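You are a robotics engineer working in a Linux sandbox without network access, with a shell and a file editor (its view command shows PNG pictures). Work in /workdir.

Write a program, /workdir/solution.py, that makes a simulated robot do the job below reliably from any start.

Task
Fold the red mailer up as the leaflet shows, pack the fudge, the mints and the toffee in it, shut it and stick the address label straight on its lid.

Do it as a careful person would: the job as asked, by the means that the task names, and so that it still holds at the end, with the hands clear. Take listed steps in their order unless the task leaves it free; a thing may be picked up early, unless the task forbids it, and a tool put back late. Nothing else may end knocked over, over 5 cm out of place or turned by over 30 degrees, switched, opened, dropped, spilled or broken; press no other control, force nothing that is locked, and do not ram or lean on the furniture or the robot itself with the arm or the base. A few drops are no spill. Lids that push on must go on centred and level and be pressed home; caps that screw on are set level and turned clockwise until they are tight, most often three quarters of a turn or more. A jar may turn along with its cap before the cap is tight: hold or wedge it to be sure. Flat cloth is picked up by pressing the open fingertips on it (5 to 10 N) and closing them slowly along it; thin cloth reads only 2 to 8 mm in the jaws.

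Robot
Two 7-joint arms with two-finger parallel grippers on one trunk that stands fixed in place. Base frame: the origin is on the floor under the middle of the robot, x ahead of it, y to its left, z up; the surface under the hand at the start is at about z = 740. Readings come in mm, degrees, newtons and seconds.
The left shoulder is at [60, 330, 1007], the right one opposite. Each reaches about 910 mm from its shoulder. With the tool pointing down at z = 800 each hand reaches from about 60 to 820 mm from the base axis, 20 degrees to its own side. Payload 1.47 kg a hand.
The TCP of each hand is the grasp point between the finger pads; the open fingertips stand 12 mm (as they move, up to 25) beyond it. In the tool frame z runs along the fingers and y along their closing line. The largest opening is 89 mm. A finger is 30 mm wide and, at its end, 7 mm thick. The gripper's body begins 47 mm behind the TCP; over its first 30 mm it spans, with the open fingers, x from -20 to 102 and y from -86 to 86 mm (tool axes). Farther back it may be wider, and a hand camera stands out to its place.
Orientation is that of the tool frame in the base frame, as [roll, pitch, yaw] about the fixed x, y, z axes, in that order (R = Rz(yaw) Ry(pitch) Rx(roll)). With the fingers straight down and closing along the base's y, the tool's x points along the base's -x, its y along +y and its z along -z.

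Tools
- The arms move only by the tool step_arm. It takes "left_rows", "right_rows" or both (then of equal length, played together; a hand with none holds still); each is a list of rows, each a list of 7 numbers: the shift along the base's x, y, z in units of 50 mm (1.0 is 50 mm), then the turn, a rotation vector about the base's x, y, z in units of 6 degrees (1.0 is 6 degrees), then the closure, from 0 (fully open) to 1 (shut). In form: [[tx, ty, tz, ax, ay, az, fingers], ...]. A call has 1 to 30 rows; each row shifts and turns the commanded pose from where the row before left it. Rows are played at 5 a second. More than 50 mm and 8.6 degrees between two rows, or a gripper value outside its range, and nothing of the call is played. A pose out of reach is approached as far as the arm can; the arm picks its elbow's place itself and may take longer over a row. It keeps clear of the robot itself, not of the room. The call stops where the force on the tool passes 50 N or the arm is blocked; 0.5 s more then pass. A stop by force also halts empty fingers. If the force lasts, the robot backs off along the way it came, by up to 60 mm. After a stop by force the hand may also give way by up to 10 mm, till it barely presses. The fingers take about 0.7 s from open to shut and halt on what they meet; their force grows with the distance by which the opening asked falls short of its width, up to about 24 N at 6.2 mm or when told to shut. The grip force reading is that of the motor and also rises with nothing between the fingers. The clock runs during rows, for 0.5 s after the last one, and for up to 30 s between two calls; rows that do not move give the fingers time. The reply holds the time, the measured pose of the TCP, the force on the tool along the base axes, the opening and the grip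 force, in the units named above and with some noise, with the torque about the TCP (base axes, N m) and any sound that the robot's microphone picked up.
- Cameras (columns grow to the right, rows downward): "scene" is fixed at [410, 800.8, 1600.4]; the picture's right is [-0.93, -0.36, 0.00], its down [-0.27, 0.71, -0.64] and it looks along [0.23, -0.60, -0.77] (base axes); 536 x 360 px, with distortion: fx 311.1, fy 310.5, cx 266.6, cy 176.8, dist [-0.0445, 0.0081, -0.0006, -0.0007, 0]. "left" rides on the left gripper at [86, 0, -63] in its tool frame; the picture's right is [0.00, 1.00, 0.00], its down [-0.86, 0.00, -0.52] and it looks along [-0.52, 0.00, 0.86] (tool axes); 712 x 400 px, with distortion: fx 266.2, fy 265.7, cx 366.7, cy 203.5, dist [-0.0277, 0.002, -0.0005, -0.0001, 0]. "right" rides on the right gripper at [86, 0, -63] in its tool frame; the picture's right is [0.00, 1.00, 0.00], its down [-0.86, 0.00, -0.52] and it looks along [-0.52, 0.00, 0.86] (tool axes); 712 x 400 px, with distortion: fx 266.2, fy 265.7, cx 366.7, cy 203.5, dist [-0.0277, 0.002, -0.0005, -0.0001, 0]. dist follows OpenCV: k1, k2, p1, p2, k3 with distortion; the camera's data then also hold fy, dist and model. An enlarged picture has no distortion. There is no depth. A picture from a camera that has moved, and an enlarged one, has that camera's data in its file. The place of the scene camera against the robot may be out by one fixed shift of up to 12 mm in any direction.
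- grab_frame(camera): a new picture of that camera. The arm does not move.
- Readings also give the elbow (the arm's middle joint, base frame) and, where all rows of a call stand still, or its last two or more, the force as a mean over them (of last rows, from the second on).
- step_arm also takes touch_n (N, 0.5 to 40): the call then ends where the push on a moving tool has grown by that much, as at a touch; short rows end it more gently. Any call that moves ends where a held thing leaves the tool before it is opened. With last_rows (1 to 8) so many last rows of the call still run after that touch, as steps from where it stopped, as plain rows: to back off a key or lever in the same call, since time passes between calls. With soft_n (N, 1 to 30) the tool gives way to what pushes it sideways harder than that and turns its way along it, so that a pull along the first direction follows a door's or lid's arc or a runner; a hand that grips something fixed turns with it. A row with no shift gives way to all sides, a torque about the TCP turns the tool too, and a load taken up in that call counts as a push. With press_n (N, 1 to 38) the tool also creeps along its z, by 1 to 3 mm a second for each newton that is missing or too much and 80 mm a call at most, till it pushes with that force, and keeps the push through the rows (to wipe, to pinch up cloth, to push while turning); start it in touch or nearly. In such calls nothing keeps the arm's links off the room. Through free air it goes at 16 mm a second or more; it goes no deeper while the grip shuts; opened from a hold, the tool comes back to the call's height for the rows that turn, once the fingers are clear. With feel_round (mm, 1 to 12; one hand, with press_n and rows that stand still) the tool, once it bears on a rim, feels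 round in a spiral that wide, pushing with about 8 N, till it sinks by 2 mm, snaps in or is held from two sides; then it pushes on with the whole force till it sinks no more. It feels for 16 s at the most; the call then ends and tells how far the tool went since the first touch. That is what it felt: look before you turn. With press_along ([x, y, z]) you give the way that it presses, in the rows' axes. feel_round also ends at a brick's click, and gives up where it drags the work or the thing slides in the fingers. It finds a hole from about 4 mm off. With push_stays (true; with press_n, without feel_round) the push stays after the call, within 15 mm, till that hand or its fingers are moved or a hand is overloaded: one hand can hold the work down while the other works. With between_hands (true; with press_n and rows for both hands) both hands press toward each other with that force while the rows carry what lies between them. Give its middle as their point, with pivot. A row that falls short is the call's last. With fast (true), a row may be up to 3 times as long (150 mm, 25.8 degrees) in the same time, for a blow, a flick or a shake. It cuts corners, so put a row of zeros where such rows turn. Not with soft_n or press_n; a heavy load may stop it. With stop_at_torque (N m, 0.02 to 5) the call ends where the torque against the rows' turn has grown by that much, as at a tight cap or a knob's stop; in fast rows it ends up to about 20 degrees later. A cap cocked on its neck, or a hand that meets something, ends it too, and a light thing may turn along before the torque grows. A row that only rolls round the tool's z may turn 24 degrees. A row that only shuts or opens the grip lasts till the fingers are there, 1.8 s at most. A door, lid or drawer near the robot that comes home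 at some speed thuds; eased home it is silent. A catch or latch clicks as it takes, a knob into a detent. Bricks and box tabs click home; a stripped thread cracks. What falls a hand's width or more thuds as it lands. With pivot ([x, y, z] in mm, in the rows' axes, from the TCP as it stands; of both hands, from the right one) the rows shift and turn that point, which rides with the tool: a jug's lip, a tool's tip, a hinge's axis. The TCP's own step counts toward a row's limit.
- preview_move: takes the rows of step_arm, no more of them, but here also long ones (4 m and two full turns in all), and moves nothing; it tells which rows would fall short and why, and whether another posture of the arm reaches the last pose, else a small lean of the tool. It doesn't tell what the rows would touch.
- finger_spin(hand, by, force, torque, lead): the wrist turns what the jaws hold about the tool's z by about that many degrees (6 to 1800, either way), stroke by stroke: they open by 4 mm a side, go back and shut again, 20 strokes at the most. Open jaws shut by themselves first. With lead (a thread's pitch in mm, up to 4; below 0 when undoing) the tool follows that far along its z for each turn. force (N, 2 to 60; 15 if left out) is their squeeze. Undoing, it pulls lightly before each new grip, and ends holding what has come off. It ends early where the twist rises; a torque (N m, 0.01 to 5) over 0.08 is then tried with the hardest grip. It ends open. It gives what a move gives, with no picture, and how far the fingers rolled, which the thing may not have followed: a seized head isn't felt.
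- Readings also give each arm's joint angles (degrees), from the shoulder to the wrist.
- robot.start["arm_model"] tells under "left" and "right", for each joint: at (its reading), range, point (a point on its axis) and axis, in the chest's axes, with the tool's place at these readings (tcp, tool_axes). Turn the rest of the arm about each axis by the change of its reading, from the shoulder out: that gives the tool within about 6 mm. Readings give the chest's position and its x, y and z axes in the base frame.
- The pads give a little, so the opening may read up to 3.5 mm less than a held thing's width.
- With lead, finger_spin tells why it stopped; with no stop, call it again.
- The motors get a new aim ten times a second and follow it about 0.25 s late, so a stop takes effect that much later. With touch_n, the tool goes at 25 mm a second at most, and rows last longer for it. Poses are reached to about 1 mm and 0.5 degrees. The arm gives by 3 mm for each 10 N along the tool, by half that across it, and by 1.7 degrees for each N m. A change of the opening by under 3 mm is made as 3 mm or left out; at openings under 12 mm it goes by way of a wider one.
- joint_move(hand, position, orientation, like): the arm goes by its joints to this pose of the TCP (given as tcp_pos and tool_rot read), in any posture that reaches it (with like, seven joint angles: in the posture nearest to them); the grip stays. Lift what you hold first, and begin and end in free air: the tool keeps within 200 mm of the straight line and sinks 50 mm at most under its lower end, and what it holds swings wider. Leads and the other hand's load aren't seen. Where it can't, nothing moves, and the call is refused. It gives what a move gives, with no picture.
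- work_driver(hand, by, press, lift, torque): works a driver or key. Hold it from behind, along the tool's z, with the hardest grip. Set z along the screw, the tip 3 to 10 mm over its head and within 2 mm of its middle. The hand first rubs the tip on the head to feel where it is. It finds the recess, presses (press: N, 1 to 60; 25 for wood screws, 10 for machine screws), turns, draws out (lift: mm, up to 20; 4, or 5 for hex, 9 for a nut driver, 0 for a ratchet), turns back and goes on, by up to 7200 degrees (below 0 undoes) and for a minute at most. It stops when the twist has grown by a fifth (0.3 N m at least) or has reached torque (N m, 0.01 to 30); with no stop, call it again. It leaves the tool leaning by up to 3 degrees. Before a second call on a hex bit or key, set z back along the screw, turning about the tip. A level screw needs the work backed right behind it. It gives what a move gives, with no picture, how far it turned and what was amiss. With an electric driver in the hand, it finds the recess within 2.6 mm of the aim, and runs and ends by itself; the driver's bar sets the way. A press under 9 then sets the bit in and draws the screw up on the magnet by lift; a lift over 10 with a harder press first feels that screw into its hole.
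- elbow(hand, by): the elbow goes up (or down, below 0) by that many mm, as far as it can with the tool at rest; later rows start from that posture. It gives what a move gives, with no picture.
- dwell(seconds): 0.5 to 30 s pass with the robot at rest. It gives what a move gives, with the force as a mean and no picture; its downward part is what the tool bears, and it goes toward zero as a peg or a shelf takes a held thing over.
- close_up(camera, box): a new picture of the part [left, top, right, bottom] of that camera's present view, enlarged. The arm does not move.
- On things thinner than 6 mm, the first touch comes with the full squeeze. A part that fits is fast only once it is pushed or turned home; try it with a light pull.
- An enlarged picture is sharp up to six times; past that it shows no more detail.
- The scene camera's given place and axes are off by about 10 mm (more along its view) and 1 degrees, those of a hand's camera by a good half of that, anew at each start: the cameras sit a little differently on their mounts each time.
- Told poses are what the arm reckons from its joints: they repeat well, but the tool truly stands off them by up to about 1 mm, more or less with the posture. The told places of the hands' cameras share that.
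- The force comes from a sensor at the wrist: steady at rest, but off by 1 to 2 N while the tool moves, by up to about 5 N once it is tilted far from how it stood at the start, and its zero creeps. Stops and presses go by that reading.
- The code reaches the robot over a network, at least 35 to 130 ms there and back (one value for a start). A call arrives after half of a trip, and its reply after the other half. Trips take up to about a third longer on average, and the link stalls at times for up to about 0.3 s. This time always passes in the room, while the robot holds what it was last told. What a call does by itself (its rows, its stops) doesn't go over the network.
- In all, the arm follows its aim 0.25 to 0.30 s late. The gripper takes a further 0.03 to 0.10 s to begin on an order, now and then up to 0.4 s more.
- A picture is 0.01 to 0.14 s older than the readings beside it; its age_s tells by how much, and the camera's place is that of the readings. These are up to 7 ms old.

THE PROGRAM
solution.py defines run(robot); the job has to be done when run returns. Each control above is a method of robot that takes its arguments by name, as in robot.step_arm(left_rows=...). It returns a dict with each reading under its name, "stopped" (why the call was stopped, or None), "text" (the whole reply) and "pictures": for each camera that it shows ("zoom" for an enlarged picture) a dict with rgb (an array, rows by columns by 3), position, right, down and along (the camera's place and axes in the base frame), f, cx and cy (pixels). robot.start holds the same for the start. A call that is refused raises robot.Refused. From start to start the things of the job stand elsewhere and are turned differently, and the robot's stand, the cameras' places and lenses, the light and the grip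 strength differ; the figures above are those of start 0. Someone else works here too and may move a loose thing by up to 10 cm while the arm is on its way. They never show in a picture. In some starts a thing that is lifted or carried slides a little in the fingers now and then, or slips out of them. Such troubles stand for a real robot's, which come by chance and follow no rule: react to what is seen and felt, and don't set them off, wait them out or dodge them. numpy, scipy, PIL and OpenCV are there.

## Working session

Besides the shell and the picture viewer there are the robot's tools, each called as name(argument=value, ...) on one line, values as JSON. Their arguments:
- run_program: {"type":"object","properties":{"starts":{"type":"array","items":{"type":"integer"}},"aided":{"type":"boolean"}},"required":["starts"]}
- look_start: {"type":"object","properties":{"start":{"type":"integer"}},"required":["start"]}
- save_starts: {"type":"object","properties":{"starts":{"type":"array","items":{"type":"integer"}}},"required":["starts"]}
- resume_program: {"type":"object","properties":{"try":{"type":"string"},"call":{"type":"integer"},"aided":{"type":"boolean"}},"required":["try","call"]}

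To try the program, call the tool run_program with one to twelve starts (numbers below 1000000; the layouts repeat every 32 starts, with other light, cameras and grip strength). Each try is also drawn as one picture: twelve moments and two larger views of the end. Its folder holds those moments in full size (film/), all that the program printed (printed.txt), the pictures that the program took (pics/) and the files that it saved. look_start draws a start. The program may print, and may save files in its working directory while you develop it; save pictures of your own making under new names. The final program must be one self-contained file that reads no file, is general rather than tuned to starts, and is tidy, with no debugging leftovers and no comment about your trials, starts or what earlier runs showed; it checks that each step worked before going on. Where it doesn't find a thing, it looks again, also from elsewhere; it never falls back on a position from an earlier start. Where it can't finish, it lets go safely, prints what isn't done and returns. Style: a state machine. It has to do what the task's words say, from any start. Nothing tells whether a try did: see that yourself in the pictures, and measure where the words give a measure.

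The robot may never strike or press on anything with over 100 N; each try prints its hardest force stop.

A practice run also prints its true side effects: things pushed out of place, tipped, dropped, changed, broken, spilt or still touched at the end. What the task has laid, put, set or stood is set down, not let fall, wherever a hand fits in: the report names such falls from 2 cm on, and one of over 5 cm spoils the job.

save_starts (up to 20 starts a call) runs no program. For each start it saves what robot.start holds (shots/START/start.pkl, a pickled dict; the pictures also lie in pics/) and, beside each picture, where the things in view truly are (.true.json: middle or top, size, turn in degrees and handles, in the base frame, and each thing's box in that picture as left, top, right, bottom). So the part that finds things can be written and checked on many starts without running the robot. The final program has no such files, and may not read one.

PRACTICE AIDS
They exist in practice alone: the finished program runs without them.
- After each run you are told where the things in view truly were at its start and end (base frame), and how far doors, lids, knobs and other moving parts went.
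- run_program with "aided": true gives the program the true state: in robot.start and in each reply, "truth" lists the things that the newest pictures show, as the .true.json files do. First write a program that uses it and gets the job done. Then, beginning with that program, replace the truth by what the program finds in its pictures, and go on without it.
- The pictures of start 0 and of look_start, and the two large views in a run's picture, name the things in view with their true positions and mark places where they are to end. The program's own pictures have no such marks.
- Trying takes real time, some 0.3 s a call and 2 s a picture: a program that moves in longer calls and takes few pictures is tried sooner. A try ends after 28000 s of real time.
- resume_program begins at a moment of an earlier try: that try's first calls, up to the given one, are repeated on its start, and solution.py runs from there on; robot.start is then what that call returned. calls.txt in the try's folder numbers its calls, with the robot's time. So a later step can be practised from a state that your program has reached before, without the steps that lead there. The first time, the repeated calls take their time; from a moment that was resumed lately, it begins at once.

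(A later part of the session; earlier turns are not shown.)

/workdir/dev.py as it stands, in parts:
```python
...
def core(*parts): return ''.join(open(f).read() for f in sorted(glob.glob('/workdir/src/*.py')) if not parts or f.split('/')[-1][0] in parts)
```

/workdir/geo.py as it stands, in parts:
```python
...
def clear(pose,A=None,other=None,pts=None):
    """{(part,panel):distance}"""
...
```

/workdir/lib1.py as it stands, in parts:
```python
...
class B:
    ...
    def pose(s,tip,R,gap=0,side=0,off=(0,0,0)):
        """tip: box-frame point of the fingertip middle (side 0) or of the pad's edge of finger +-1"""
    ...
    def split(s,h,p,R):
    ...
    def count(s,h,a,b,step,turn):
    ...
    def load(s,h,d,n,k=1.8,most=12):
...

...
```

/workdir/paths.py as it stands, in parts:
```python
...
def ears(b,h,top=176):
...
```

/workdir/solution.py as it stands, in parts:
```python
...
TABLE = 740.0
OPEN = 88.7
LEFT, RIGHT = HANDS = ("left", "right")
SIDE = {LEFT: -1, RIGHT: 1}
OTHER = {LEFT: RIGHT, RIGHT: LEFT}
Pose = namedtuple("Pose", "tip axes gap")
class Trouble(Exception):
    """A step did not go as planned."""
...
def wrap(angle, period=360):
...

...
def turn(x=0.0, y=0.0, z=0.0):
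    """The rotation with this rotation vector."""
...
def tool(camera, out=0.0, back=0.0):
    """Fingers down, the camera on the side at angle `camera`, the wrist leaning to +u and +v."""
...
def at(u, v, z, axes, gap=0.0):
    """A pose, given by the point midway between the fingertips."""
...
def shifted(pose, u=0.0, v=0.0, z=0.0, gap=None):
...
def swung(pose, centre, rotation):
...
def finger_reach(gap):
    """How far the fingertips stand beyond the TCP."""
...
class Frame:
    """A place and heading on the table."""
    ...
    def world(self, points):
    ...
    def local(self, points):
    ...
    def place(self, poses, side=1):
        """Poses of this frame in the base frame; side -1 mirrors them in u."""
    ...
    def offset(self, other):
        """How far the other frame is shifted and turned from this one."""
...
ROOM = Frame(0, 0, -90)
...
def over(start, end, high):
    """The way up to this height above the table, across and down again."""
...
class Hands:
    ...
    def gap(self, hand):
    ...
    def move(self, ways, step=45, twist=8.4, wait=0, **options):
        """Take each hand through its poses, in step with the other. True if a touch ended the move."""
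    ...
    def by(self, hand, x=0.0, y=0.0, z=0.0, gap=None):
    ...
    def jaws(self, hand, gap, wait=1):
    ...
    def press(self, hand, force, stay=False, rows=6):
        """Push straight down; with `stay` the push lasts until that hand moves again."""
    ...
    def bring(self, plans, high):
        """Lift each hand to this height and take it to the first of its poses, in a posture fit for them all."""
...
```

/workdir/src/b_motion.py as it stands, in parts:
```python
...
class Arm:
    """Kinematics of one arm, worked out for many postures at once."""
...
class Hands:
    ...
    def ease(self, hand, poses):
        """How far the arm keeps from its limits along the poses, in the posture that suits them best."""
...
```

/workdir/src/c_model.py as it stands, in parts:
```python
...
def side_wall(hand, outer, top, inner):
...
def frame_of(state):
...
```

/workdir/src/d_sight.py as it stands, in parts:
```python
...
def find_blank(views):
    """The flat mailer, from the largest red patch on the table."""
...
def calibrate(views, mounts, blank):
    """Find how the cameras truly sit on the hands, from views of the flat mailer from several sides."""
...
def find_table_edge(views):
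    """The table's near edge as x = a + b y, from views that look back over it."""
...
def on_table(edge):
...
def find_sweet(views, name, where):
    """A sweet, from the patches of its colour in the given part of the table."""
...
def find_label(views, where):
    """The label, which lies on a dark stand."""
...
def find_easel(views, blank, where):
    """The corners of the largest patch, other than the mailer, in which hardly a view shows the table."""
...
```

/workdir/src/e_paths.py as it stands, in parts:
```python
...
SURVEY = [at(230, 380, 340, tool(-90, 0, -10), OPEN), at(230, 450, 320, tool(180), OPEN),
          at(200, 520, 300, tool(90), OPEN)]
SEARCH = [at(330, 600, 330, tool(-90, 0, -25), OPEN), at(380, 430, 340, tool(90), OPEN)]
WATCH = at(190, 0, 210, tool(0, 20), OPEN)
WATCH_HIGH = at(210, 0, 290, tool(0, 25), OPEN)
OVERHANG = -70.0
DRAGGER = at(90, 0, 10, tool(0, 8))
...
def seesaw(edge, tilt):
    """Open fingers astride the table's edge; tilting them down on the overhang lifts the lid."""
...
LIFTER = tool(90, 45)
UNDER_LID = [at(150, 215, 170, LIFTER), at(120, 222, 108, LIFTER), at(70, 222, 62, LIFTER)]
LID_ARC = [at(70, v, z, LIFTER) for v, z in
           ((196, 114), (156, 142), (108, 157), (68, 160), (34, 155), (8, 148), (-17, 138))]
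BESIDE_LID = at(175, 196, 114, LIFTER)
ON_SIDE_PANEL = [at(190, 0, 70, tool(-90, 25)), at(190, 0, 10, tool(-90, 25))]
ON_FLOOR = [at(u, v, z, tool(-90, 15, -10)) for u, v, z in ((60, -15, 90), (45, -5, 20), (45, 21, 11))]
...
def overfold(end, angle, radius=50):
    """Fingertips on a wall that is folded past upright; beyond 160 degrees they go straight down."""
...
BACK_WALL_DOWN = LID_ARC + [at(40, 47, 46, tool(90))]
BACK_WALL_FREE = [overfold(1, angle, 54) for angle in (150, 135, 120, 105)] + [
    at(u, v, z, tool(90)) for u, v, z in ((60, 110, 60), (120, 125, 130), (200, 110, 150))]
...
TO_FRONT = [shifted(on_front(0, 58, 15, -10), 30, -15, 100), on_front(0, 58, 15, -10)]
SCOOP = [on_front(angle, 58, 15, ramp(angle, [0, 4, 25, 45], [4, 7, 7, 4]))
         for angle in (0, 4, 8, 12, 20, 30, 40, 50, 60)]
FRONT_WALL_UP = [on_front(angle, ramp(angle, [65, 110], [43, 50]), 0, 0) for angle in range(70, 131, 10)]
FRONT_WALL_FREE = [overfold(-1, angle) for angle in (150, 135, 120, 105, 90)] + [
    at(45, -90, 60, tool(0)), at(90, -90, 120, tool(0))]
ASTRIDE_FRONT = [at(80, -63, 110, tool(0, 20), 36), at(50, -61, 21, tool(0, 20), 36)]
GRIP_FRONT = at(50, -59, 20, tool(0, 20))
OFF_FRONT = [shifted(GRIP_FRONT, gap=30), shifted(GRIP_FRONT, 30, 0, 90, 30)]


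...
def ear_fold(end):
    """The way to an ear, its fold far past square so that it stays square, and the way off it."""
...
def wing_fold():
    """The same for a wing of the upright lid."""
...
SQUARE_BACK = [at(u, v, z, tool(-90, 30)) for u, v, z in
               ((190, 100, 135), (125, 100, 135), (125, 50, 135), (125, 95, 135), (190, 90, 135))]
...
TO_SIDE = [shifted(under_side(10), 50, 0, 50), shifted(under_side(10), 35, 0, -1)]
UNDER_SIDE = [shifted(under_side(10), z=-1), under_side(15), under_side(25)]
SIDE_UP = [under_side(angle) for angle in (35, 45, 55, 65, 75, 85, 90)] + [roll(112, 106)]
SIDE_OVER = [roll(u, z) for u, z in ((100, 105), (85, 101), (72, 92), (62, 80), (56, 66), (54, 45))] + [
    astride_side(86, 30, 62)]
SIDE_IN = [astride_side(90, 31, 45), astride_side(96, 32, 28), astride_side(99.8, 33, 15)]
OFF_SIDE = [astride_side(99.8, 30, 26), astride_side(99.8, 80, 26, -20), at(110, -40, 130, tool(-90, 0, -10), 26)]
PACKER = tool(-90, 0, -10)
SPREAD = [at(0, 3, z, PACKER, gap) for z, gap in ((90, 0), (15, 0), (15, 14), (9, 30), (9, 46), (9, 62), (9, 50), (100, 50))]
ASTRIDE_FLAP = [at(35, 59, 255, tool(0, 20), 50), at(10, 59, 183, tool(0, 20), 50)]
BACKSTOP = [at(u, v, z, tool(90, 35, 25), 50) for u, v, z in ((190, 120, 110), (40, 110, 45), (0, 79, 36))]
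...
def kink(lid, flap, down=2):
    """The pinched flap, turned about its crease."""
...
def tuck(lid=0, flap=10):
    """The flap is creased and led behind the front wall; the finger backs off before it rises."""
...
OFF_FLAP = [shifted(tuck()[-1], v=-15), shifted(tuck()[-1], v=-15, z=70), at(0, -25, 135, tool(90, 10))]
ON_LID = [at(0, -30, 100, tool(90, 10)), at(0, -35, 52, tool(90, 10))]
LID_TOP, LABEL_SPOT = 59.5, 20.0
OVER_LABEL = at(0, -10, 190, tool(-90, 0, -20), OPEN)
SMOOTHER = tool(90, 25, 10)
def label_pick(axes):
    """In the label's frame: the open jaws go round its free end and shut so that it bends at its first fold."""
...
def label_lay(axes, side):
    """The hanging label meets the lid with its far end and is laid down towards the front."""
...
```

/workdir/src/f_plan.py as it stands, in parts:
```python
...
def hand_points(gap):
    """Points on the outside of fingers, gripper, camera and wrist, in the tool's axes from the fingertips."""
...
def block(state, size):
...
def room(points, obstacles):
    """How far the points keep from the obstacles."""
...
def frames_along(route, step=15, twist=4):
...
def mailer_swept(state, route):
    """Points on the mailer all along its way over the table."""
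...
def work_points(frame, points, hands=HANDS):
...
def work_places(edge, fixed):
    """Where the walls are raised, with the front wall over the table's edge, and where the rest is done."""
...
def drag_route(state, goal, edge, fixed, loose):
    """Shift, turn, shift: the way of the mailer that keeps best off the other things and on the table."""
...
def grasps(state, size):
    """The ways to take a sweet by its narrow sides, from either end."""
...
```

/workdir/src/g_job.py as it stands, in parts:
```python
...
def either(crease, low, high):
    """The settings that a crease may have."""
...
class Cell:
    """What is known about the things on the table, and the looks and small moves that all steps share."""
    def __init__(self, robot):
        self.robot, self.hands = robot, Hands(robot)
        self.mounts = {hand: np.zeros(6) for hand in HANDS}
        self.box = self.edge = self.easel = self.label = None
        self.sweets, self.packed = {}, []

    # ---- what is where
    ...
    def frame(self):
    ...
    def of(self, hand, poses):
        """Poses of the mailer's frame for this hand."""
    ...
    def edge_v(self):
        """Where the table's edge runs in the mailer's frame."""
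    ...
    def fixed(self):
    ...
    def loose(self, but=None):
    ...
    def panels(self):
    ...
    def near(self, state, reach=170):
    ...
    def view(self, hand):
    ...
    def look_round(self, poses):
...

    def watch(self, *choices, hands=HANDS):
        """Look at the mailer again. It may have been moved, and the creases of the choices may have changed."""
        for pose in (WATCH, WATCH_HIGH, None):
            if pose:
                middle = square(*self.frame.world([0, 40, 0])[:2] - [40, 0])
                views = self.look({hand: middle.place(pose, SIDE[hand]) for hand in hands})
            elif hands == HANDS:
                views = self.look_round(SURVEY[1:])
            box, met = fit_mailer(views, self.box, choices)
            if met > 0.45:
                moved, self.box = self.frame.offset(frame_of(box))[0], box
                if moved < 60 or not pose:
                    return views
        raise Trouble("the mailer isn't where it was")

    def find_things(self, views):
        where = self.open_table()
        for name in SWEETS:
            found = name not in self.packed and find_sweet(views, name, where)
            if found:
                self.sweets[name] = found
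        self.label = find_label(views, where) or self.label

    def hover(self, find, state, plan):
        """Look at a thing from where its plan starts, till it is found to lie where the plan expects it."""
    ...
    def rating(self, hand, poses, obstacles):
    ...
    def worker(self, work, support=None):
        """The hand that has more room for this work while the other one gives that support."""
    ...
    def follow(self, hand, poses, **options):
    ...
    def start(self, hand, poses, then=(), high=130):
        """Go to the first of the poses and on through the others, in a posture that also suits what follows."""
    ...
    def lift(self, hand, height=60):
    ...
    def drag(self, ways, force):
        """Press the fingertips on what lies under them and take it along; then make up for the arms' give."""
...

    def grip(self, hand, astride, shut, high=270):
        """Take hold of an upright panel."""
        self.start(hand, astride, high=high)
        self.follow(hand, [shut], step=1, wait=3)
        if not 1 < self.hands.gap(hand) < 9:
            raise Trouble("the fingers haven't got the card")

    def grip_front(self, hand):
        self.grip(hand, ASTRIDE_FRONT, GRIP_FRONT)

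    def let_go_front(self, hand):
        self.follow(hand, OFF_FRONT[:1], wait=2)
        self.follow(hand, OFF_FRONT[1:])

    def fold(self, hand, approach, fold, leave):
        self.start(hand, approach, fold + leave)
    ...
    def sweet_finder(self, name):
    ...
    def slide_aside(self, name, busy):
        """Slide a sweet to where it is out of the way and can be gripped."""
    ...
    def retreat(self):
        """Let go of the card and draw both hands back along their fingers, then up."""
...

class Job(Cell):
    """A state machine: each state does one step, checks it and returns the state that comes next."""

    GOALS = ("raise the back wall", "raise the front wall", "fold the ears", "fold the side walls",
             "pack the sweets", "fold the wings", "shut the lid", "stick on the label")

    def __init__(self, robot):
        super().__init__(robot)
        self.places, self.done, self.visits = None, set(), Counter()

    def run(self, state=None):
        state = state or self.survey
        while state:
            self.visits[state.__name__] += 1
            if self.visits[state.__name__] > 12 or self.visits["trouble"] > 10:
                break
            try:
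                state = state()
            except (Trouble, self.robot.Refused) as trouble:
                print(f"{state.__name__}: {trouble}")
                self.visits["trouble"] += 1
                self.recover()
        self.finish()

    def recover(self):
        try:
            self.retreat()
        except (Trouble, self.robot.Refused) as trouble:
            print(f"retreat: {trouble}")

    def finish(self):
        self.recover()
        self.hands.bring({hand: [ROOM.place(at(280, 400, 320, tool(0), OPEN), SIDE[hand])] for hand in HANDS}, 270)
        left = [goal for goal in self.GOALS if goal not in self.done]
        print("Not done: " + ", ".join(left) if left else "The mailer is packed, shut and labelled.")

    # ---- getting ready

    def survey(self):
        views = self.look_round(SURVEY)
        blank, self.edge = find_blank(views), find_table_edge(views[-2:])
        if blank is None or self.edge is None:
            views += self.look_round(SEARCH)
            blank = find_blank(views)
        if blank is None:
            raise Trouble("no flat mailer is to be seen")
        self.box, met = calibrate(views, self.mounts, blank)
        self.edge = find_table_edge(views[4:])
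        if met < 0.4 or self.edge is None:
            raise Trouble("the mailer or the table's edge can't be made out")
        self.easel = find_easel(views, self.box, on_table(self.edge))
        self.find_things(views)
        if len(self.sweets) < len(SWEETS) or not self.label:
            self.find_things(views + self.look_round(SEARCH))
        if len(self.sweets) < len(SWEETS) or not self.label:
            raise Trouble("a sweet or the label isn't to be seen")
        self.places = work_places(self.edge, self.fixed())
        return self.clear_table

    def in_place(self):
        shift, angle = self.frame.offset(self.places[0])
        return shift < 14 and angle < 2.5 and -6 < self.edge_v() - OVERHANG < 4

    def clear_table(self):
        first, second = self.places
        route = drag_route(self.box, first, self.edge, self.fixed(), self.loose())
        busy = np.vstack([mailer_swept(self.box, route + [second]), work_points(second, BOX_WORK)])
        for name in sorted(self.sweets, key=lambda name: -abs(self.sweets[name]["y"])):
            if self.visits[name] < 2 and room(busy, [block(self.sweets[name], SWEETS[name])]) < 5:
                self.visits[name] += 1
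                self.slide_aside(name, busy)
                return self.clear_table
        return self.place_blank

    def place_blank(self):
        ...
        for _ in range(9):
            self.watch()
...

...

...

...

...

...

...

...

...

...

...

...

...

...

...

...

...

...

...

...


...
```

```bash
cd /workdir && python3 - <<'EOF'
s=open('src/g_job.py').read()
def rep(a,b,n=1):
    global s
    assert s.count(a)>=1,a
    if n==1: assert s.count(a)==1,a
    s=s.replace(a,b)
rep('''        self.sweets, self.packed = {}, []
''','''        self.sweets, self.packed, self.unsure = {}, [], []
''')
rep('''    def watch(self, *choices, hands=HANDS):
        """Look at the mailer again. It may have been moved, and the creases of the choices may have changed."""''','''    def watch(self, hands=HANDS):
        """Look at the mailer again: it may have been moved, and the creases that were worked on have changed."""''')
rep("fit_mailer(views, self.box, choices)","fit_mailer(views, self.box, self.unsure)")
rep('''                if moved < 60 or not pose:
                    return views''','''                if moved < 60 or not pose:
                    self.unsure = []
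                    return''')
rep("def grip(self, hand, astride, shut, high=270):","def grip(self, hand, astride, shut, high):")
rep("self.grip(hand, ASTRIDE_FRONT, GRIP_FRONT)","self.grip(hand, ASTRIDE_FRONT, GRIP_FRONT, 130)")
i=s.index('class Job(Cell)')
s=s[:i]+'''class Job(Cell):
    """A state machine. `decide` checks what has been achieved and names the step that is due."""

    def __init__(self, robot):
        super().__init__(robot)
        self.places, self.labelled = None, False
        self.done, self.visits = set(), Counter()

    def run(self):
        state = self.decide
        while state:
            try:
                state = state()
            except (Trouble, self.robot.Refused) as trouble:
                print(f"{state.__name__}: {trouble}")
                self.visits["trouble"] += 1
                state = self.recover if self.visits["trouble"] < 12 else None
        self.finish()

    def goals(self):
        """What is to be done, in its order: the words for it, whether it holds, and the step towards it."""
        def folded(part, least):
            return all(self.box[crease] > least for crease in CREASES if crease.endswith(part))

        return (("find the things", lambda: self.places, self.survey),
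                ("raise the back wall", lambda: folded("back", 76), self.raise_back),
                ("raise the front wall", lambda: folded("front", 76), self.raise_front),
                ("fold the ears", lambda: folded("ear", 40), self.fold_ears),
                ("fold the side walls", lambda: folded("outer", 80), self.fold_side),
                ("pack the sweets", lambda: len(self.packed) == len(SWEETS), self.pack),
                ("fold the wings", lambda: folded("wing", 70), self.fold_wing),
                ("shut the lid", lambda: folded("lid", 85), self.shut_lid),
                ("stick on the label", lambda: self.labelled, self.stick_label))

    def decide(self):
        for goal, holds, step in self.goals():
            if goal not in self.done and not holds():
                self.visits[goal] += 1
                return step if self.visits[goal] <= 9 else None
            self.done.add(goal)
        return None

    def check(self):
        self.watch()
        return self.decide

    def recover(self):
        self.retreat()
        return self.check if self.places else self.decide

    def finish(self):
        try:
            self.retreat()
            self.hands.bring({hand: [ROOM.place(REST, SIDE[hand])] for hand in HANDS}, 270)
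        except (Trouble, self.robot.Refused) as trouble:
            print(f"finish: {trouble}")
        left = [goal for goal, _, _ in self.goals() if goal not in self.done]
        print("Not done: " + ", ".join(left) if left else "The mailer is packed, shut and labelled.")

    # ---- getting ready

    def survey(self):
        views = self.look_round(SURVEY)
        if find_blank(views) is None:
            views += self.look_round(SEARCH)
        blank = find_blank(views)
        if blank is None:
            raise Trouble("no flat mailer is to be seen")
        self.box, met = calibrate(views, self.mounts, blank)
        self.edge = find_table_edge(views[4:])
        if met < 0.4 or self.edge is None:
            raise Trouble("the mailer or the table's edge can't be made out")
        self.easel = find_easel(views, self.box, on_table(self.edge))
        if not self.find_things(views) and not self.find_things(views + self.look_round(SEARCH)):
            raise Trouble("a sweet or the label isn't to be seen")
        self.places = work_places(self.edge, self.fixed())
        return self.decide

    def in_place(self):
        shift, angle = self.frame.offset(self.places[0])
        return shift < 14 and angle < 2.5 and -6 < self.edge_v() - OVERHANG < 4

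    def clear_table(self):
        """Slide the sweets out of the way of the blank and of the hands."""
        first, second = self.places
        route = drag_route(self.box, first, self.edge, self.fixed(), self.loose())
        busy = np.vstack([mailer_swept(self.box, route + [second]), work_points(second, BOX_WORK)])
        for name in sorted(self.sweets, key=lambda name: -abs(self.sweets[name]["y"])):
            if self.visits[name] < 2 and room(busy, [block(self.sweets[name], SWEETS[name])]) < 5:
                self.visits[name] += 1
                self.slide_aside(name, busy)
                return self.clear_table
        return self.place_blank

    def place_blank(self):
        """Two fingertips drag the blank square to the table's edge, with its front wall overhanging."""
        for _ in range(9):
            self.watch()
            if self.in_place():
                return self.lift_lid if self.box["back"] < 35 else self.decide
            route = drag_route(self.box, self.places[0], self.edge, self.fixed(), self.loose())
            frames = [frame for frame in frames_along(route, 30, 6) if self.frame.offset(frame)[1] <= 62]
            turned = wrap(frames[-1].yaw - self.frame.yaw)
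            across = 0 if self.frame.offset(self.places[0])[1] <= 45 else wrap(-90 - turned / 2 - self.frame.yaw)
            grips = [Frame(*frame.world([0, -12, 0])[:2], frame.yaw + across) for frame in frames]
            ways = {hand: [grip.place(DRAGGER, SIDE[hand]) for grip in grips] for hand in HANDS}
            self.hands.bring(ways, 100)
            self.drag(ways, 7)
            self.box.update(x=frames[-1].x, y=frames[-1].y, yaw=frames[-1].yaw)
        raise Trouble("the blank doesn't come to its place")

    # ---- front and back wall

    def raise_back(self):
        return self.clear_table if self.box["back"] < 35 else self.crease_back

    def lift_lid(self):
        """One hand tips the blank over the table's edge, so that the other gets under the lid and raises it."""
        hands, edge = self.hands, self.edge_v()
        level = seesaw(edge, 0)
        aside = shifted(level, 60, 0, 130)._replace(axes=tool(90))
        hand = self.worker(UNDER_LID + LID_ARC[:5], [shifted(level, z=60), seesaw(edge, 21)])
        holder = OTHER[hand]
        self.unsure = [either("back", 0, 70)]
        self.start(holder, [aside, shifted(level, z=60), shifted(level, z=8)], [seesaw(edge, 21)])
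        self.start(hand, UNDER_LID[:1], UNDER_LID + BACK_WALL_DOWN)
        self.follow(holder, [level], step=3, wait=1)
        self.follow(holder, [seesaw(edge, tilt) for tilt in (7, 14, 21)], twist=3, wait=2)
        self.follow(hand, UNDER_LID[1:], step=15)
        self.follow(holder, [seesaw(edge, tilt) for tilt in (14, 7, 0, -3)], twist=3, wait=1)
        hands.press(holder, 16, stay=True)
        self.follow(hand, LID_ARC[:5], step=12, wait=1)
        self.follow(hand, LID_ARC[3::-1] + [BESIDE_LID], step=20)
        hands.move({holder: [hands.by(holder, z=60), self.of(holder, aside)]})
        return self.check

    def crease_back(self):
        """The back wall is folded far over, so that it springs back to upright."""
        behind = swung(LID_ARC[0], np.array([0, 59, 0]), turn(x=self.box["back"] - 48))._replace(axes=LIFTER)
        way = [shifted(behind, 105), behind] + [pose for pose in BACK_WALL_DOWN[1:] if pose.tip[1] < behind.tip[1]]
        hand = self.worker(way + BACK_WALL_FREE, ON_SIDE_PANEL)
        self.unsure = [either("back", 0, 110)] + [either(f"{side} back ear", -60, 0) for side in HANDS]
        self.start(OTHER[hand], ON_SIDE_PANEL)
        self.hands.press(OTHER[hand], 22, stay=True)
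        self.start(hand, way[:1], way + BACK_WALL_FREE)
        self.follow(hand, way[1:-1], step=15)
        self.follow(hand, way[-1:], step=8)
        self.overfold(hand, 1, 135, 158)
        self.follow(hand, BACK_WALL_FREE, step=15)
        return self.check

    def raise_front(self):
        overhangs = -95 < self.edge_v() < -62 and self.frame.offset(self.places[0])[1] < 10
        return self.crease_front if overhangs or self.box["front"] > 30 else self.place_blank

    def crease_front(self):
        """A finger scoops the front wall up from below the table's edge and folds it far over."""
        hand = self.worker(TO_FRONT + SCOOP + FRONT_WALL_UP, ON_FLOOR)
        self.unsure = [either("front", 0, 110)] + [either(f"{side} front ear", -60, 0) for side in HANDS]
        self.start(OTHER[hand], ON_FLOOR, high=200)
        self.hands.press(OTHER[hand], 25, stay=True)
        self.start(hand, TO_FRONT, SCOOP + FRONT_WALL_UP + FRONT_WALL_FREE)
        self.follow(hand, SCOOP, step=4)
        self.follow(hand, FRONT_WALL_UP, step=6)
        self.overfold(hand, -1, 150, 164)
        self.follow(hand, FRONT_WALL_FREE, step=12)
        self.follow(OTHER[hand], ON_FLOOR[1::-1])
        return self.check

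    # ---- ears and side walls

    def hold_in_place(self, hand):
        """Grip the front wall, and slide the mailer to where both arms have room if it isn't there."""
        self.grip(hand, ASTRIDE_FRONT, GRIP_FRONT, 130)
        shift, angle = self.frame.offset(self.places[1])
        if shift > 20 or angle > 6:
            frames = frames_along([self.frame, self.places[1]])
            self.hands.move({hand: [frame.place(GRIP_FRONT, SIDE[hand]) for frame in frames]}, step=15, wait=1)
            self.box.update(x=frames[-1].x, y=frames[-1].y, yaw=frames[-1].yaw)
            self.watch([OTHER[hand]])

    def let_go_front(self, hand):
        self.hands.jaws(hand, 30, wait=2)
        self.follow(hand, [shifted(GRIP_FRONT, 30, 0, 90, 30)])

    def fold_ears(self):
        hand = RIGHT if min(self.box["right back ear"], self.box["right front ear"]) <= 40 else LEFT
        self.hold_in_place(OTHER[hand])
        self.unsure = [[{ear: 90.0}] + either(ear, -50, 10) for ear in (f"{hand} back ear", f"{hand} front ear")]
        for end in (1, -1):
            self.fold(hand, *ear_fold(end))
        self.start(hand, SQUARE_BACK[:1], SQUARE_BACK)
        self.follow(hand, SQUARE_BACK[1:], step=30)
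        self.let_go_front(OTHER[hand])
        return self.check

    def fold_side(self):
        """A finger gets under the side panel, raises it and rolls it over the ears."""
        hand = LEFT if self.box["left outer"] <= 80 else RIGHT
        holder = OTHER[hand]
        self.hold_in_place(holder)
        self.unsure = [[side_wall(hand, *angles) for angles in ((90, 86, 94), (51, 40, 64), (45, 0, 0), (0, 0, 0))]]
        level = self.hands.aim[holder]
        tipped = swung(level, self.frame.world([103 * SIDE[holder], 0, 0]), turn(*self.frame.axes[:, 1] * 6 * SIDE[holder]))
        self.start(hand, TO_SIDE[:1], TO_SIDE + UNDER_SIDE + SIDE_UP + SIDE_OVER + SIDE_IN)
        self.hands.move({hand: self.of(hand, TO_SIDE[1]), holder: tipped})
        self.hands.move({hand: self.of(hand, UNDER_SIDE), holder: [tipped, tipped, level]}, step=15)
        self.follow(hand, SIDE_UP, step=20, wait=1)
        self.follow(hand, SIDE_OVER, step=10, wait=1)
        self.follow(hand, SIDE_IN, step=3, wait=1)
        self.latch(hand)
        self.follow(hand, OFF_SIDE[:1], wait=2)
        self.follow(hand, OFF_SIDE[1:])
        self.let_go_front(holder)
        return self.check

    def latch(self, hand):
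        """Pinch the double wall together and press it down till its tabs click into the floor."""
        hands = self.hands
        hands.heard = ""
        for force in (12, 16, 10, 20):
            self.follow(hand, SIDE_IN[-1:], wait=1)
            hands.jaws(hand, 0, wait=3)
            hands.press(hand, force)
            hands.move({hand: hands.by(hand, gap=15)}, wait=5, press_n=force, press_along=[0, 0, -1])
            if "click" in hands.heard:
                return

    # ---- packing

    def best_grasp(self, name, state):
        hand = LEFT if state["y"] > self.box["y"] else RIGHT
        obstacles = self.fixed() + self.loose(name) + self.panels()
        return hand, max(grasps(state, SWEETS[name]),
                         key=lambda way: min(15, self.rating(hand, way, obstacles)) - way[0].axes[0, 0])

    def pick(self, name):
        """Grip a sweet by its narrow sides. Tells which hand has it."""
        hands, size = self.hands, SWEETS[name]
        state, hand = self.hover(self.sweet_finder(name), self.sweets[name], lambda state: self.best_grasp(name, state))
        self.sweets[name] = state
        way = max(grasps(state, size), key=lambda way: way[0].axes[:, 0] @ hands.aim[hand].axes[:, 0])
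        hands.move({hand: way[:2]})
        if hands.move({hand: way[2]}, step=5, touch_n=10):
            raise Trouble(f"the fingers have landed on the {name}")
        hands.jaws(hand, size[1])
        hands.jaws(hand, 0, wait=2)
        if abs(hands.gap(hand) - size[1]) > 6:
            hands.jaws(hand, way[2].gap)
            raise Trouble(f"the fingers haven't got the {name}")
        return hand

    def carry(self, hand, name, u):
        """Take the gripped sweet round the lid and set it down in the mailer."""
        hands = self.hands
        way = [hands.by(hand, z=95)]
        beside, behind, _ = self.frame.local(way[0].tip) * [SIDE[hand], 1, 1]
        if behind > 59:
            way.append(way[0]._replace(tip=self.frame.world([max(beside, 270) * SIDE[hand], behind, 100])))
        if beside > 110 or behind > 59:
            way.append(self.of(hand, at(220, -25, 100, PACKER)))
        hands.move({hand: way + [self.of(hand, at(u, 3, 100, PACKER))]}, step=30, carrying=True)
        self.sweets[name].update(x=hands.aim[hand].tip[0], y=hands.aim[hand].tip[1])
        for v in (3, 11, -5, 19, -13):
            if hands.gap(hand) < 10:
                raise Trouble(f"the {name} slipped out")
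            self.follow(hand, [at(u, v, 72, PACKER)])
            self.follow(hand, [at(u, v, 3, PACKER)], step=5, touch_n=4)
            if hands.aim[hand].tip[2] < TABLE + 25:
                break
        hands.jaws(hand, SWEETS[name][1] + 6, wait=2)
        hands.move({hand: [hands.by(hand, z=70), self.of(hand, at(u, -10, 120, PACKER, 70))]}, step=25, wait=1)

    def pack(self):
        """Two sweets go in side by side and are pushed apart; the narrowest goes between them."""
        name = min((name for name in SWEETS if name not in self.packed), key=lambda name: name == "mints")
        hand, way = self.best_grasp(name, self.sweets[name])
        if self.visits[name + " freed"] < 2 and self.rating(hand, way, self.fixed() + self.loose(name)) < 4:
            self.visits[name + " freed"] += 1
            self.slide_aside(name, work_points(self.frame, BOX_WORK))
            return self.pack
        taken = [self.frame.local(frame_of(self.sweets[other]).origin)[0] for other in self.packed]
        if len(taken) == 2:
            self.start(hand, SPREAD[:2], high=200)
            self.follow(hand, SPREAD[2:-2], step=3, wait=2)
            self.follow(hand, SPREAD[-2:])
            self.watch()
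        hand = self.pick(name)
        self.carry(hand, name, 0 if len(taken) == 2 else -37 * np.sign(taken[0]) * SIDE[hand] if taken else 37)
        seen = find_sweet([self.view(hand)], name, self.near(self.box, 110))
        if not seen or (np.abs(self.frame.local(frame_of(seen).origin)[:2]) > [85, 35]).any():
            raise Trouble(f"the {name} isn't in the mailer")
        self.sweets[name] = seen
        self.packed.append(name)
        return self.check

    # ---- the lid

    def fold_wing(self):
        hand = RIGHT if self.box["right wing"] <= 70 else LEFT
        holder = OTHER[hand]
        self.unsure = [either(f"{hand} wing", -20, 110)]
        self.grip(holder, ASTRIDE_FLAP, shifted(ASTRIDE_FLAP[-1], gap=0), 270)
        self.fold(hand, *wing_fold())
        self.hands.jaws(holder, 50, wait=2)
        self.follow(holder, [ASTRIDE_FLAP[0], shifted(ASTRIDE_FLAP[0], 150, -40)])
        return self.check

    def shut_lid(self):
        """One hand backs the mailer; the other creases the flap, tucks it in and presses the lid home."""
        hand = self.worker(tuck() + OFF_FLAP + ON_LID, BACKSTOP)
        holder = OTHER[hand]
        self.unsure = [[{"lid": lid, "flap": flap} for lid, flap in ((91.0, 88.0), (30.0, 58.0), (0.0, 10.0))]]
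        self.start(holder, BACKSTOP)
        if self.box["lid"] < 15:
            self.grip(hand, ASTRIDE_FLAP, kink(0, 0), 270)
            self.follow(hand, [kink(-3, 12), kink(-6, 24), kink(-6, 36), kink(0, 18, 0)], step=6, twist=5, wait=1)
            self.hands.jaws(hand, 40)
            self.follow(hand, [shifted(kink(0, 18, 0), 20, -18, 60, 40)])
            way = tuck()
        else:
            way = tuck(self.box["lid"], self.box["flap"])
        self.start(hand, way[:1], way + OFF_FLAP, high=270)
        self.follow(hand, way[1:], step=6, wait=1)
        self.follow(hand, OFF_FLAP + ON_LID[:1], step=20)
        self.follow(hand, ON_LID[1:], step=5, touch_n=12)
        self.lift(hand)
        self.follow(holder, [shifted(BACKSTOP[-1], v=25), BACKSTOP[0]])
        return self.check

    # ---- the label

    def stick_label(self):
        """One hand peels the label off its stand and lays it on the lid; the other presses it down."""
        hands = self.hands
        hand = LEFT if self.label["y"] > self.box["y"] else RIGHT
        helper, side = OTHER[hand], SIDE[hand]
        self.label, _ = self.hover(find_label, self.label, lambda label: (hand, [frame_of(label).place(OVER_LABEL, side)]))
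        stand = frame_of(self.label)
        axes = max((tool(camera, 0, -lean) for lean in (45, 35, 25) for camera in (180, 0)), key=lambda axes: min(
            8, hands.ease(hand, stand.place(label_pick(axes), side) + self.of(hand, label_lay(axes, side)))))
        pick, lay = stand.place(label_pick(axes), side), label_lay(axes, side)
        hands.bring({hand: pick + self.of(hand, lay)}, 160)
        hands.move({hand: pick[1]}, step=25)
        hands.move({hand: pick[2]}, step=8, wait=1)
        hands.move({hand: pick[3]}, step=2, wait=3)
        hands.move({hand: hands.by(hand, z=45)}, step=4)
        self.lift(hand, 40)
        self.watch([helper])
        self.follow(hand, lay[:1], step=25)
        self.follow(hand, lay[1:], step=4, wait=1)
        u = LABEL_SPOT * SIDE[helper]
        self.start(helper, [at(u + 80, 40, 130, SMOOTHER), at(u, 28, 80, SMOOTHER)])
        self.follow(helper, [at(u, 28, 55, SMOOTHER)], step=4, touch_n=4)
        self.follow(hand, [shifted(lay[-1], z=2, gap=14)], wait=3)
        self.follow(hand, [shifted(lay[-1], 0, -25, 14, 14), shifted(lay[-1], 0, -40, 32, 14)], step=8)
        self.follow(hand, [shifted(lay[-1], 150, -40, 110, 14)._replace(axes=tool(90))])
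        for v in (28, 0, -30):
            self.follow(helper, [at(u, v, 72, SMOOTHER)])
            self.follow(helper, [at(u, v, 50, SMOOTHER)], step=4, touch_n=7)
            self.lift(helper, 12)
        self.labelled = True
        return self.check


def run(robot):
    Job(robot).run()
'''
rep('''    def grip_front(self, hand):
        self.grip(hand, ASTRIDE_FRONT, GRIP_FRONT, 130)

    def let_go_front(self, hand):
        self.follow(hand, OFF_FRONT[:1], wait=2)
        self.follow(hand, OFF_FRONT[1:])

''','')
rep('''        self.label = find_label(views, where) or self.label
''','''        self.label = find_label(views, where) or self.label
        return self.label and len(self.sweets) == len(SWEETS)
''')
open('src/g_job.py','w').write(s)
s=open('src/e_paths.py').read()
rep("OFF_FRONT = [shifted(GRIP_FRONT, gap=30), shifted(GRIP_FRONT, 30, 0, 90, 30)]\n","")
rep("WATCH = at(190","REST = at(280, 400, 320, tool(0), OPEN)\nWATCH = at(190")
open('src/e_paths.py','w').write(s)
EOF
cat > tail_dev.py <<'EOF'


# ================================================================== development harness
import pickle, base64, time, traceback, zlib
np.set_printoptions(suppress=True, linewidth=200, precision=1)
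TN = {"front": "front wall", "back": "back wall", "lid": "lid", "flap": "tuck flap"}
for _h in HANDS:
    TN.update({f"{_h} front ear": f"{_h} front ear", f"{_h} back ear": f"{_h} back ear", f"{_h} wing": f"{_h} lid wing",
               f"{_h} outer": f"{_h} outer wall", f"{_h} top": f"{_h} wall top", f"{_h} inner": f"{_h} inner wall"})
def _short(c): return c.replace("left ", "L").replace("right ", "R").replace("front ear", "fe").replace("back ear", "be")
class Proxy:
    def __init__(s, robot, n):
        s.r, s.n, s.start, s.Refused, s.T, s.now, s.clock = robot, n, dict(robot.start), robot.Refused, {}, {}, robot.start["clock"]
        s.log = open("log.txt", "w"); s.job = None
    def __getattr__(s, name):
        def call(**k):
            import sys
            f = sys._getframe(1); where = []
            while f:
                if f.f_code.co_name not in ("play", "move", "follow", "run", "wrapped", "<listcomp>", "<module>", "<lambda>") and "self" in f.f_locals and isinstance(f.f_locals["self"], (Cell, Hands)):
                    where.append(f"{f.f_code.co_name}:{f.f_lineno}")
                f = f.f_back
            s.n += 1
            try: r = getattr(s.r, name)(**k)
            except s.Refused as e:
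                print(s.n, "REFUSED", name, e, file=s.log, flush=True); raise
            s.clock = r["clock"]
            for t in r.get("truth", []): s.T[t["name"]] = s.now[t["name"]] = t
            line = f"{s.n} {r['clock']:.0f}s {name[:5]} {' '.join(where[::-1])}"
            if name != "grab_frame":
                for h in HANDS:
                    if h + "_rows" in k or k.get("hand") == h:
                        F = s.job.frame if s.job.box else ROOM; a = Rotation.from_euler("xyz", r[h + "_tool_rot"], degrees=True).as_matrix(); g = r[h + "_finger_gap"]
                        line += f" |{h[0]} {F.local(np.array(r[h + '_tcp_pos']) + a[:, 2] * finger_reach(min(g, 88.7))).round()} F{(F.axes.T @ np.array(r.get(h + '_mean force', r[h + '_force']))).round()} g{g:.0f}"
                notes = [l for l in r["text"].split("\n") if not l.startswith(("left_", "right_", "chest", "clock", "left joints", "right joints")) and "changed by as much" not in l and "stops so far" not in l]
                if notes: line += " NOTE " + " / ".join(x[:150] for x in notes)
            else: line += " " + k["camera"]
            print(line, file=s.log, flush=True)
            return r
        return call
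_fit = fit_mailer
def fit_mailer(views, state, choices):
    out = _fit(views, state, choices); MET.append(round(out[1], 2)); FITS.append((JOB[0].robot.n, len(views), state, choices, out, dict(JOB[0].robot.now))); return out
MET, FITS, JOB = [], [], []
KEEP = ("mounts", "box", "edge", "easel", "label", "sweets", "packed", "unsure", "places", "labelled", "done", "visits")
def report(job):
    P = job.robot; o = ""
    if job.box and MET:
        b = job.box; t = P.now.get("red mailer"); o += f" met{MET} ({b['x']:.0f},{b['y']:.0f},{b['yaw']:.0f})"
        if t: o += f" err({b['x'] - t['centre'][0]:.0f},{b['y'] - t['centre'][1]:.0f},{wrap(b['yaw'] - t['yaw']):.0f})"
        for c in CREASES:
            t = P.now.get("red mailer " + TN[c]); v = t and t["now"]
            if abs(b[c] - SHOWN.get(c, (0, 0))[0]) > 5 or (t and abs(v - SHOWN.get(c, (0, 0))[1]) > 5):
                o += f" {_short(c)}={b[c]:.0f}" + (f"/{v:.0f}" if t else ""); SHOWN[c] = (b[c], v if t else b[c])
    MET.clear(); P.now.clear(); return o
SHOWN = {}
def run(robot):
    saved = pickle.loads(zlib.decompress(base64.b64decode(RESUME))) if RESUME else None
    P = Proxy(robot, saved["n"] if saved else 0)
    if saved: P.start["arm_model"], P.start["chest position"] = saved["model"]
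    job = P.job = Job(P); JOB[:] = [job]; snaps = {}
    if saved:
        for k in KEEP:
            if k in saved["job"]: setattr(job, k, saved["job"][k])
        if job.places: job.places = [Frame(*p) for p in job.places]
        job.hands.aim = {h: Pose(*p) for h, p in saved["aim"].items()}
    for name in [n for n, f in vars(Job).items() if callable(f)]:
        def wrapit(name, f):
            def wrapped(*a, **k):
                if name == "decide":
                    d = {k: getattr(job, k) for k in KEEP if hasattr(job, k)}
                    if d["places"]: d["places"] = [(p.x, p.y, p.yaw) for p in d["places"]]
                    snaps[P.n] = pickle.dumps(dict(n=P.n, job=d, aim={h: tuple(p) for h, p in job.hands.aim.items()}, model=(P.start["arm_model"], P.start["chest position"])))
                    pickle.dump(snaps, open("snaps.pkl", "wb")); pickle.dump(FITS, open("fits.pkl", "wb"))
                    o = report(job)
                    if o: print("   ", o)
                    if STOP and STOP in job.done: return None
                elif name in STATES:
                    o = report(job)
                    if o: print("   ", o)
                    print(f"{P.n} {P.clock:.0f}s {name}")
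                return f(*a, **k)
            wrapped.__name__ = name
            return wrapped
        if name == "decide" or name in STATES: setattr(job, name, wrapit(name, getattr(job, name)))
    try: job.run()
    except Exception: print(traceback.format_exc()[-900:])
    print("end", P.n, P.clock, report(job))
STATES = "survey clear_table place_blank lift_lid crease_back crease_front fold_ears fold_side pack fold_wing shut_lid stick_label recover".split()
EOF
cat > build.py <<'EOF'
"""build.py [final] | [stop=GOAL] [resume=RUN:CALL]"""
import sys,dev,glob,pickle,base64,zlib
a=dict(x.split('=') if '=' in x else (x,1) for x in sys.argv[1:])
s=dev.core()
if 'final' not in a:
    R=''
    if 'resume' in a:
        r,c=a['resume'].split(':'); d=glob.glob(f'/workdir/runs/{r}*')[0]
        R=base64.b64encode(zlib.compress(pickle.load(open(d+'/snaps.pkl','rb'))[int(c)])).decode(); print(d)
    s+=open('/workdir/tail_dev.py').read()+f"STOP={a.get('stop','')!r}\nRESUME={R!r}\n"
    if 'extra' in a: s+=open(a['extra']).read()
open('/workdir/solution.py','w').write(s); compile(s,'s','exec')
EOF
python3 build.py && python3 -m pyflakes solution.py 2>&1 | head; wc -l solution.py
```

```text
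python3.13: No module named pyflakes
1697 solution.py
```

```bash
cd /workdir && cat > dry.py <<'EOF'
"""kinematic dry run with ideal sight: dry.py starts..."""
import sys,pickle,dev,time,traceback
src=dev.core(); exec(compile(src,'core','exec')); open('/tmp/core.py','w').write(src)
L=pickle.load(open('layouts.pkl','rb'))
def stack():
    f=sys._getframe(2); o=[]
    while f: o.append(f.f_code.co_name); f=f.f_back
    return o
STATES="survey clear_table place_blank lift_lid crease_back crease_front fold_ears fold_side pack fold_wing shut_lid stick_label recover check finish".split()
class Fake:
    class Refused(Exception): pass
    def __init__(s,n):
        s.start=pickle.load(open(f'shots/{n}/start.pkl','rb')); s.st=dict(s.start,stopped=None,text=''); s.arms={h:Arm(s.start,h) for h in HANDS}
        s.n=s.rep=0; s.bad={}; s.held={h:0 for h in HANDS}
    def note(s,k,v,S):
        k=[x for x in S if x in STATES][-1]+':'+k; s.bad[k]=min(s.bad.get(k,99),round(v))
    def step_arm(s,**k):
        s.n+=1; S=stack(); s.st['text']='heard: click'; s.st['stopped']=None
        for h in HANDS:
            rows=k.get(h+'_rows')
            if not rows: continue
            n=len(rows); p=np.array(s.st[h+'_tcp_pos'],float); R=Rotation.from_euler('xyz',s.st[h+'_tool_rot'],degrees=True).as_matrix(); q=np.array([s.st[h+'_joint angles']]); arm=s.arms[h]
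            for r in rows:
                assert np.linalg.norm(r[:3])<=1.001 and np.linalg.norm(r[3:6])*6<=8.61,r
                p=p+50*np.array(r[:3]); R=turn(*(6*np.array(r[3:6])))@R; g=OPEN*(1-r[6]); pose=Pose(p+R[:,2]*finger_reach(g),R,g)
                for _ in range(4): q,e,_=arm.step(q,pose)
                if e[0]>1.5: s.note(h[0]+'reach',-e[0],S)
                if JOB.easel is not None:
                    c=room(pose.tip+hand_points(g)@R.T,JOB.fixed()[:1] if 'stick_label' in S else JOB.fixed()+([] if 'slide_aside' in S or 'pack' in S else JOB.loose()))
                    if c<3: s.note(h[0]+'room',c,S)
            if g>1: s.held[h]=0
            elif 'grip' in S: s.held[h]=2.7
            elif 'pick' in S: s.held[h]=49
            s.st[h+'_tcp_pos']=list(p); s.st[h+'_tool_rot']=list(Rotation.from_matrix(R).as_euler('xyz',degrees=True)); s.st[h+'_finger_gap']=max(g,s.held[h]); s.st[h+'_joint angles']=list(q[0])
        s.st['clock']+=n*.2+.6
        return dict(s.st)
    def joint_move(s,hand,position,orientation,like):
        s.rep+=1; s.st['clock']+=5; s.st[hand+'_tcp_pos']=position; s.st[hand+'_tool_rot']=orientation; s.st[hand+'_joint angles']=like; return dict(s.st)
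Cell.view=lambda self,hand:None
for n in map(int,sys.argv[1:]):
    box,edge,easel,sw,lab=L[n]; sw={k:dict(v) for k,v in sw.items()}
    find_blank=lambda v:box; calibrate=lambda v,m,b:(dict(b),1); find_table_edge=lambda v:edge; find_easel=lambda *a:easel; find_label=lambda *a:lab
    def find_sweet(v,name,where):
        f=sys._getframe(1)
        if f.f_code.co_name=='slide_aside': return None
        if f.f_code.co_name=='pack': return dict(JOB.sweets[name])
        return dict(JOB.sweets.get(name,sw[name]))
    def fit_mailer(v,state,choices):
        state=dict(state)
        for c in choices:
            if len(c[0])>1 or list(c[0].values())==[90]: state.update(c[0])
            else: state.update({k:{70:48,110:90,0:-30}[c[-1][k]] for k in c[0]})
        return state,1
    t=time.time(); F=Fake(n); JOB=Job(F)
    try: JOB.run()
    except Exception: print(traceback.format_exc()[-700:])
    print(n,'calls',F.n,'clock',round(F.st['clock']),'reposes',F.rep,'B',round(JOB.places[1].x),round(JOB.places[1].y),F.bad,f'{time.time()-t:.0f}s',flush=True)
EOF
python3 dry.py 0
```

```text
The mailer is packed, shut and labelled.
0 calls 252 clock 683 reposes 27 B 450 0 {} 7s
```

```bash
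cd /workdir && (python3 dry.py $(seq 1 16) > /tmp/d1.txt & python3 dry.py $(seq 17 31) > /tmp/d2.txt; wait); cat /tmp/d1.txt /tmp/d2.txt | grep -v '^The mailer' | cut -c1-230
```

```text
1 calls 261 clock 704 reposes 28 B 352 0 {'fold_ears:lroom': -1, 'pack:lreach': -69, 'check:lreach': -24} 12s
2 calls 253 clock 688 reposes 29 B 400 0 {'fold_ears:lreach': -16, 'pack:rreach': -34, 'check:rreach': -9} 9s
3 calls 249 clock 664 reposes 23 B 501 30 {'fold_ears:lreach': -38, 'pack:rreach': -506, 'check:rreach': -509, 'pack:lreach': -128, 'check:lreach': -7} 8s
4 calls 255 clock 695 reposes 29 B 412 0 {'pack:rreach': -77, 'check:rreach': -9} 10s
5 calls 247 clock 651 reposes 23 B 450 0 {'pack:rreach': -188, 'check:rreach': -9} 8s
6 calls 263 clock 703 reposes 29 B 440 30 {'survey:lreach': -31, 'pack:lreach': -208, 'check:lreach': -10} 11s
7 calls 267 clock 752 reposes 34 B 400 0 {'fold_ears:lreach': -16} 11s
8 calls 247 clock 651 reposes 23 B 500 0 {'pack:lreach': -41, 'check:lreach': -8} 8s
9 calls 254 clock 681 reposes 27 B 410 0 {'pack:rreach': -106, 'check:rreach': -9} 9s
10 calls 254 clock 691 reposes 28 B 415 0 {'fold_ears:rreach': -31, 'pack:lreach': -244, 'check:lreach': -17} 9s
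11 calls 262 clock 695 reposes 28 B 450 40 {'pack:rreach': -225, 'check:rreach': -14} 9s
12 calls 242 clock 664 reposes 26 B 500 0 {'survey:lreach': -23, 'fold_ears:rreach': -41} 7s
13 calls 271 clock 716 reposes 29 B 427 20 {} 12s
14 calls 269 clock 727 reposes 29 B 400 0 {'fold_ears:lreach': -16, 'pack:rreach': -114, 'check:rreach': -9} 10s
15 calls 265 clock 725 reposes 31 B 415 0 {'place_blank:rroom': -1, 'pack:lreach': -37, 'check:lreach': -12} 8s
16 calls 271 clock 724 reposes 29 B 440 20 {'place_blank:rreach': -2} 11s
17 calls 247 clock 679 reposes 29 B 430 100 {'pack:lreach': -89, 'check:lreach': -4, 'pack:rreach': -246, 'check:rreach': -33} 9s
18 calls 249 clock 664 reposes 25 B 450 0 {'fold_ears:rreach': -42, 'pack:lreach': -198, 'check:lreach': -13} 8s
19 calls 241 clock 649 reposes 25 B 450 0 {'pack:lreach': -51, 'check:lreach': -7} 7s
20 calls 254 clock 663 reposes 22 B 500 0 {'pack:lreach': -122, 'check:lreach': -7} 10s
21 calls 254 clock 692 reposes 30 B 400 0 {'fold_ears:lreach': -17} 9s
22 calls 270 clock 714 reposes 28 B 410 0 {'pack:rroom': -2} 12s
23 calls 241 clock 651 reposes 25 B 400 0 {'fold_ears:lreach': -16, 'pack:lreach': -110, 'check:lreach': -13, 'pack:rreach': -106, 'check:rreach': -9} 8s
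24 calls 256 clock 678 reposes 24 B 550 0 {'pack:lreach': -285, 'check:lreach': -188, 'pack:rreach': -284, 'check:rreach': -187, 'shut_lid:lreach': -42, 'stick_label:rreach': -6} 9s
25 calls 247 clock 650 reposes 23 B 450 0 {'pack:lreach': -194, 'check:lreach': -10, 'pack:rreach': -59, 'check:rreach': -7} 8s
26 calls 259 clock 688 reposes 27 B 400 0 {'fold_ears:lreach': -16, 'pack:rreach': -126, 'check:rreach': -10, 'pack:lreach': -129, 'check:lreach': -14} 10s
27 calls 253 clock 686 reposes 29 B 400 40 {'fold_ears:lreach': -8} 9s
28 calls 240 clock 643 reposes 24 B 449 0 {'pack:lreach': -207, 'check:lreach': -13} 7s
29 calls 242 clock 662 reposes 26 B 500 0 {'survey:rreach': -27, 'fold_ears:lreach': -42} 7s
30 calls 255 clock 690 reposes 29 B 425 0 {'pack:lreach': -65, 'check:lreach': -8} 8s
31 calls 253 clock 687 reposes 29 B 400 0 {'fold_ears:lreach': -16, 'pack:lreach': -27, 'check:lreach': -9} 8s
```

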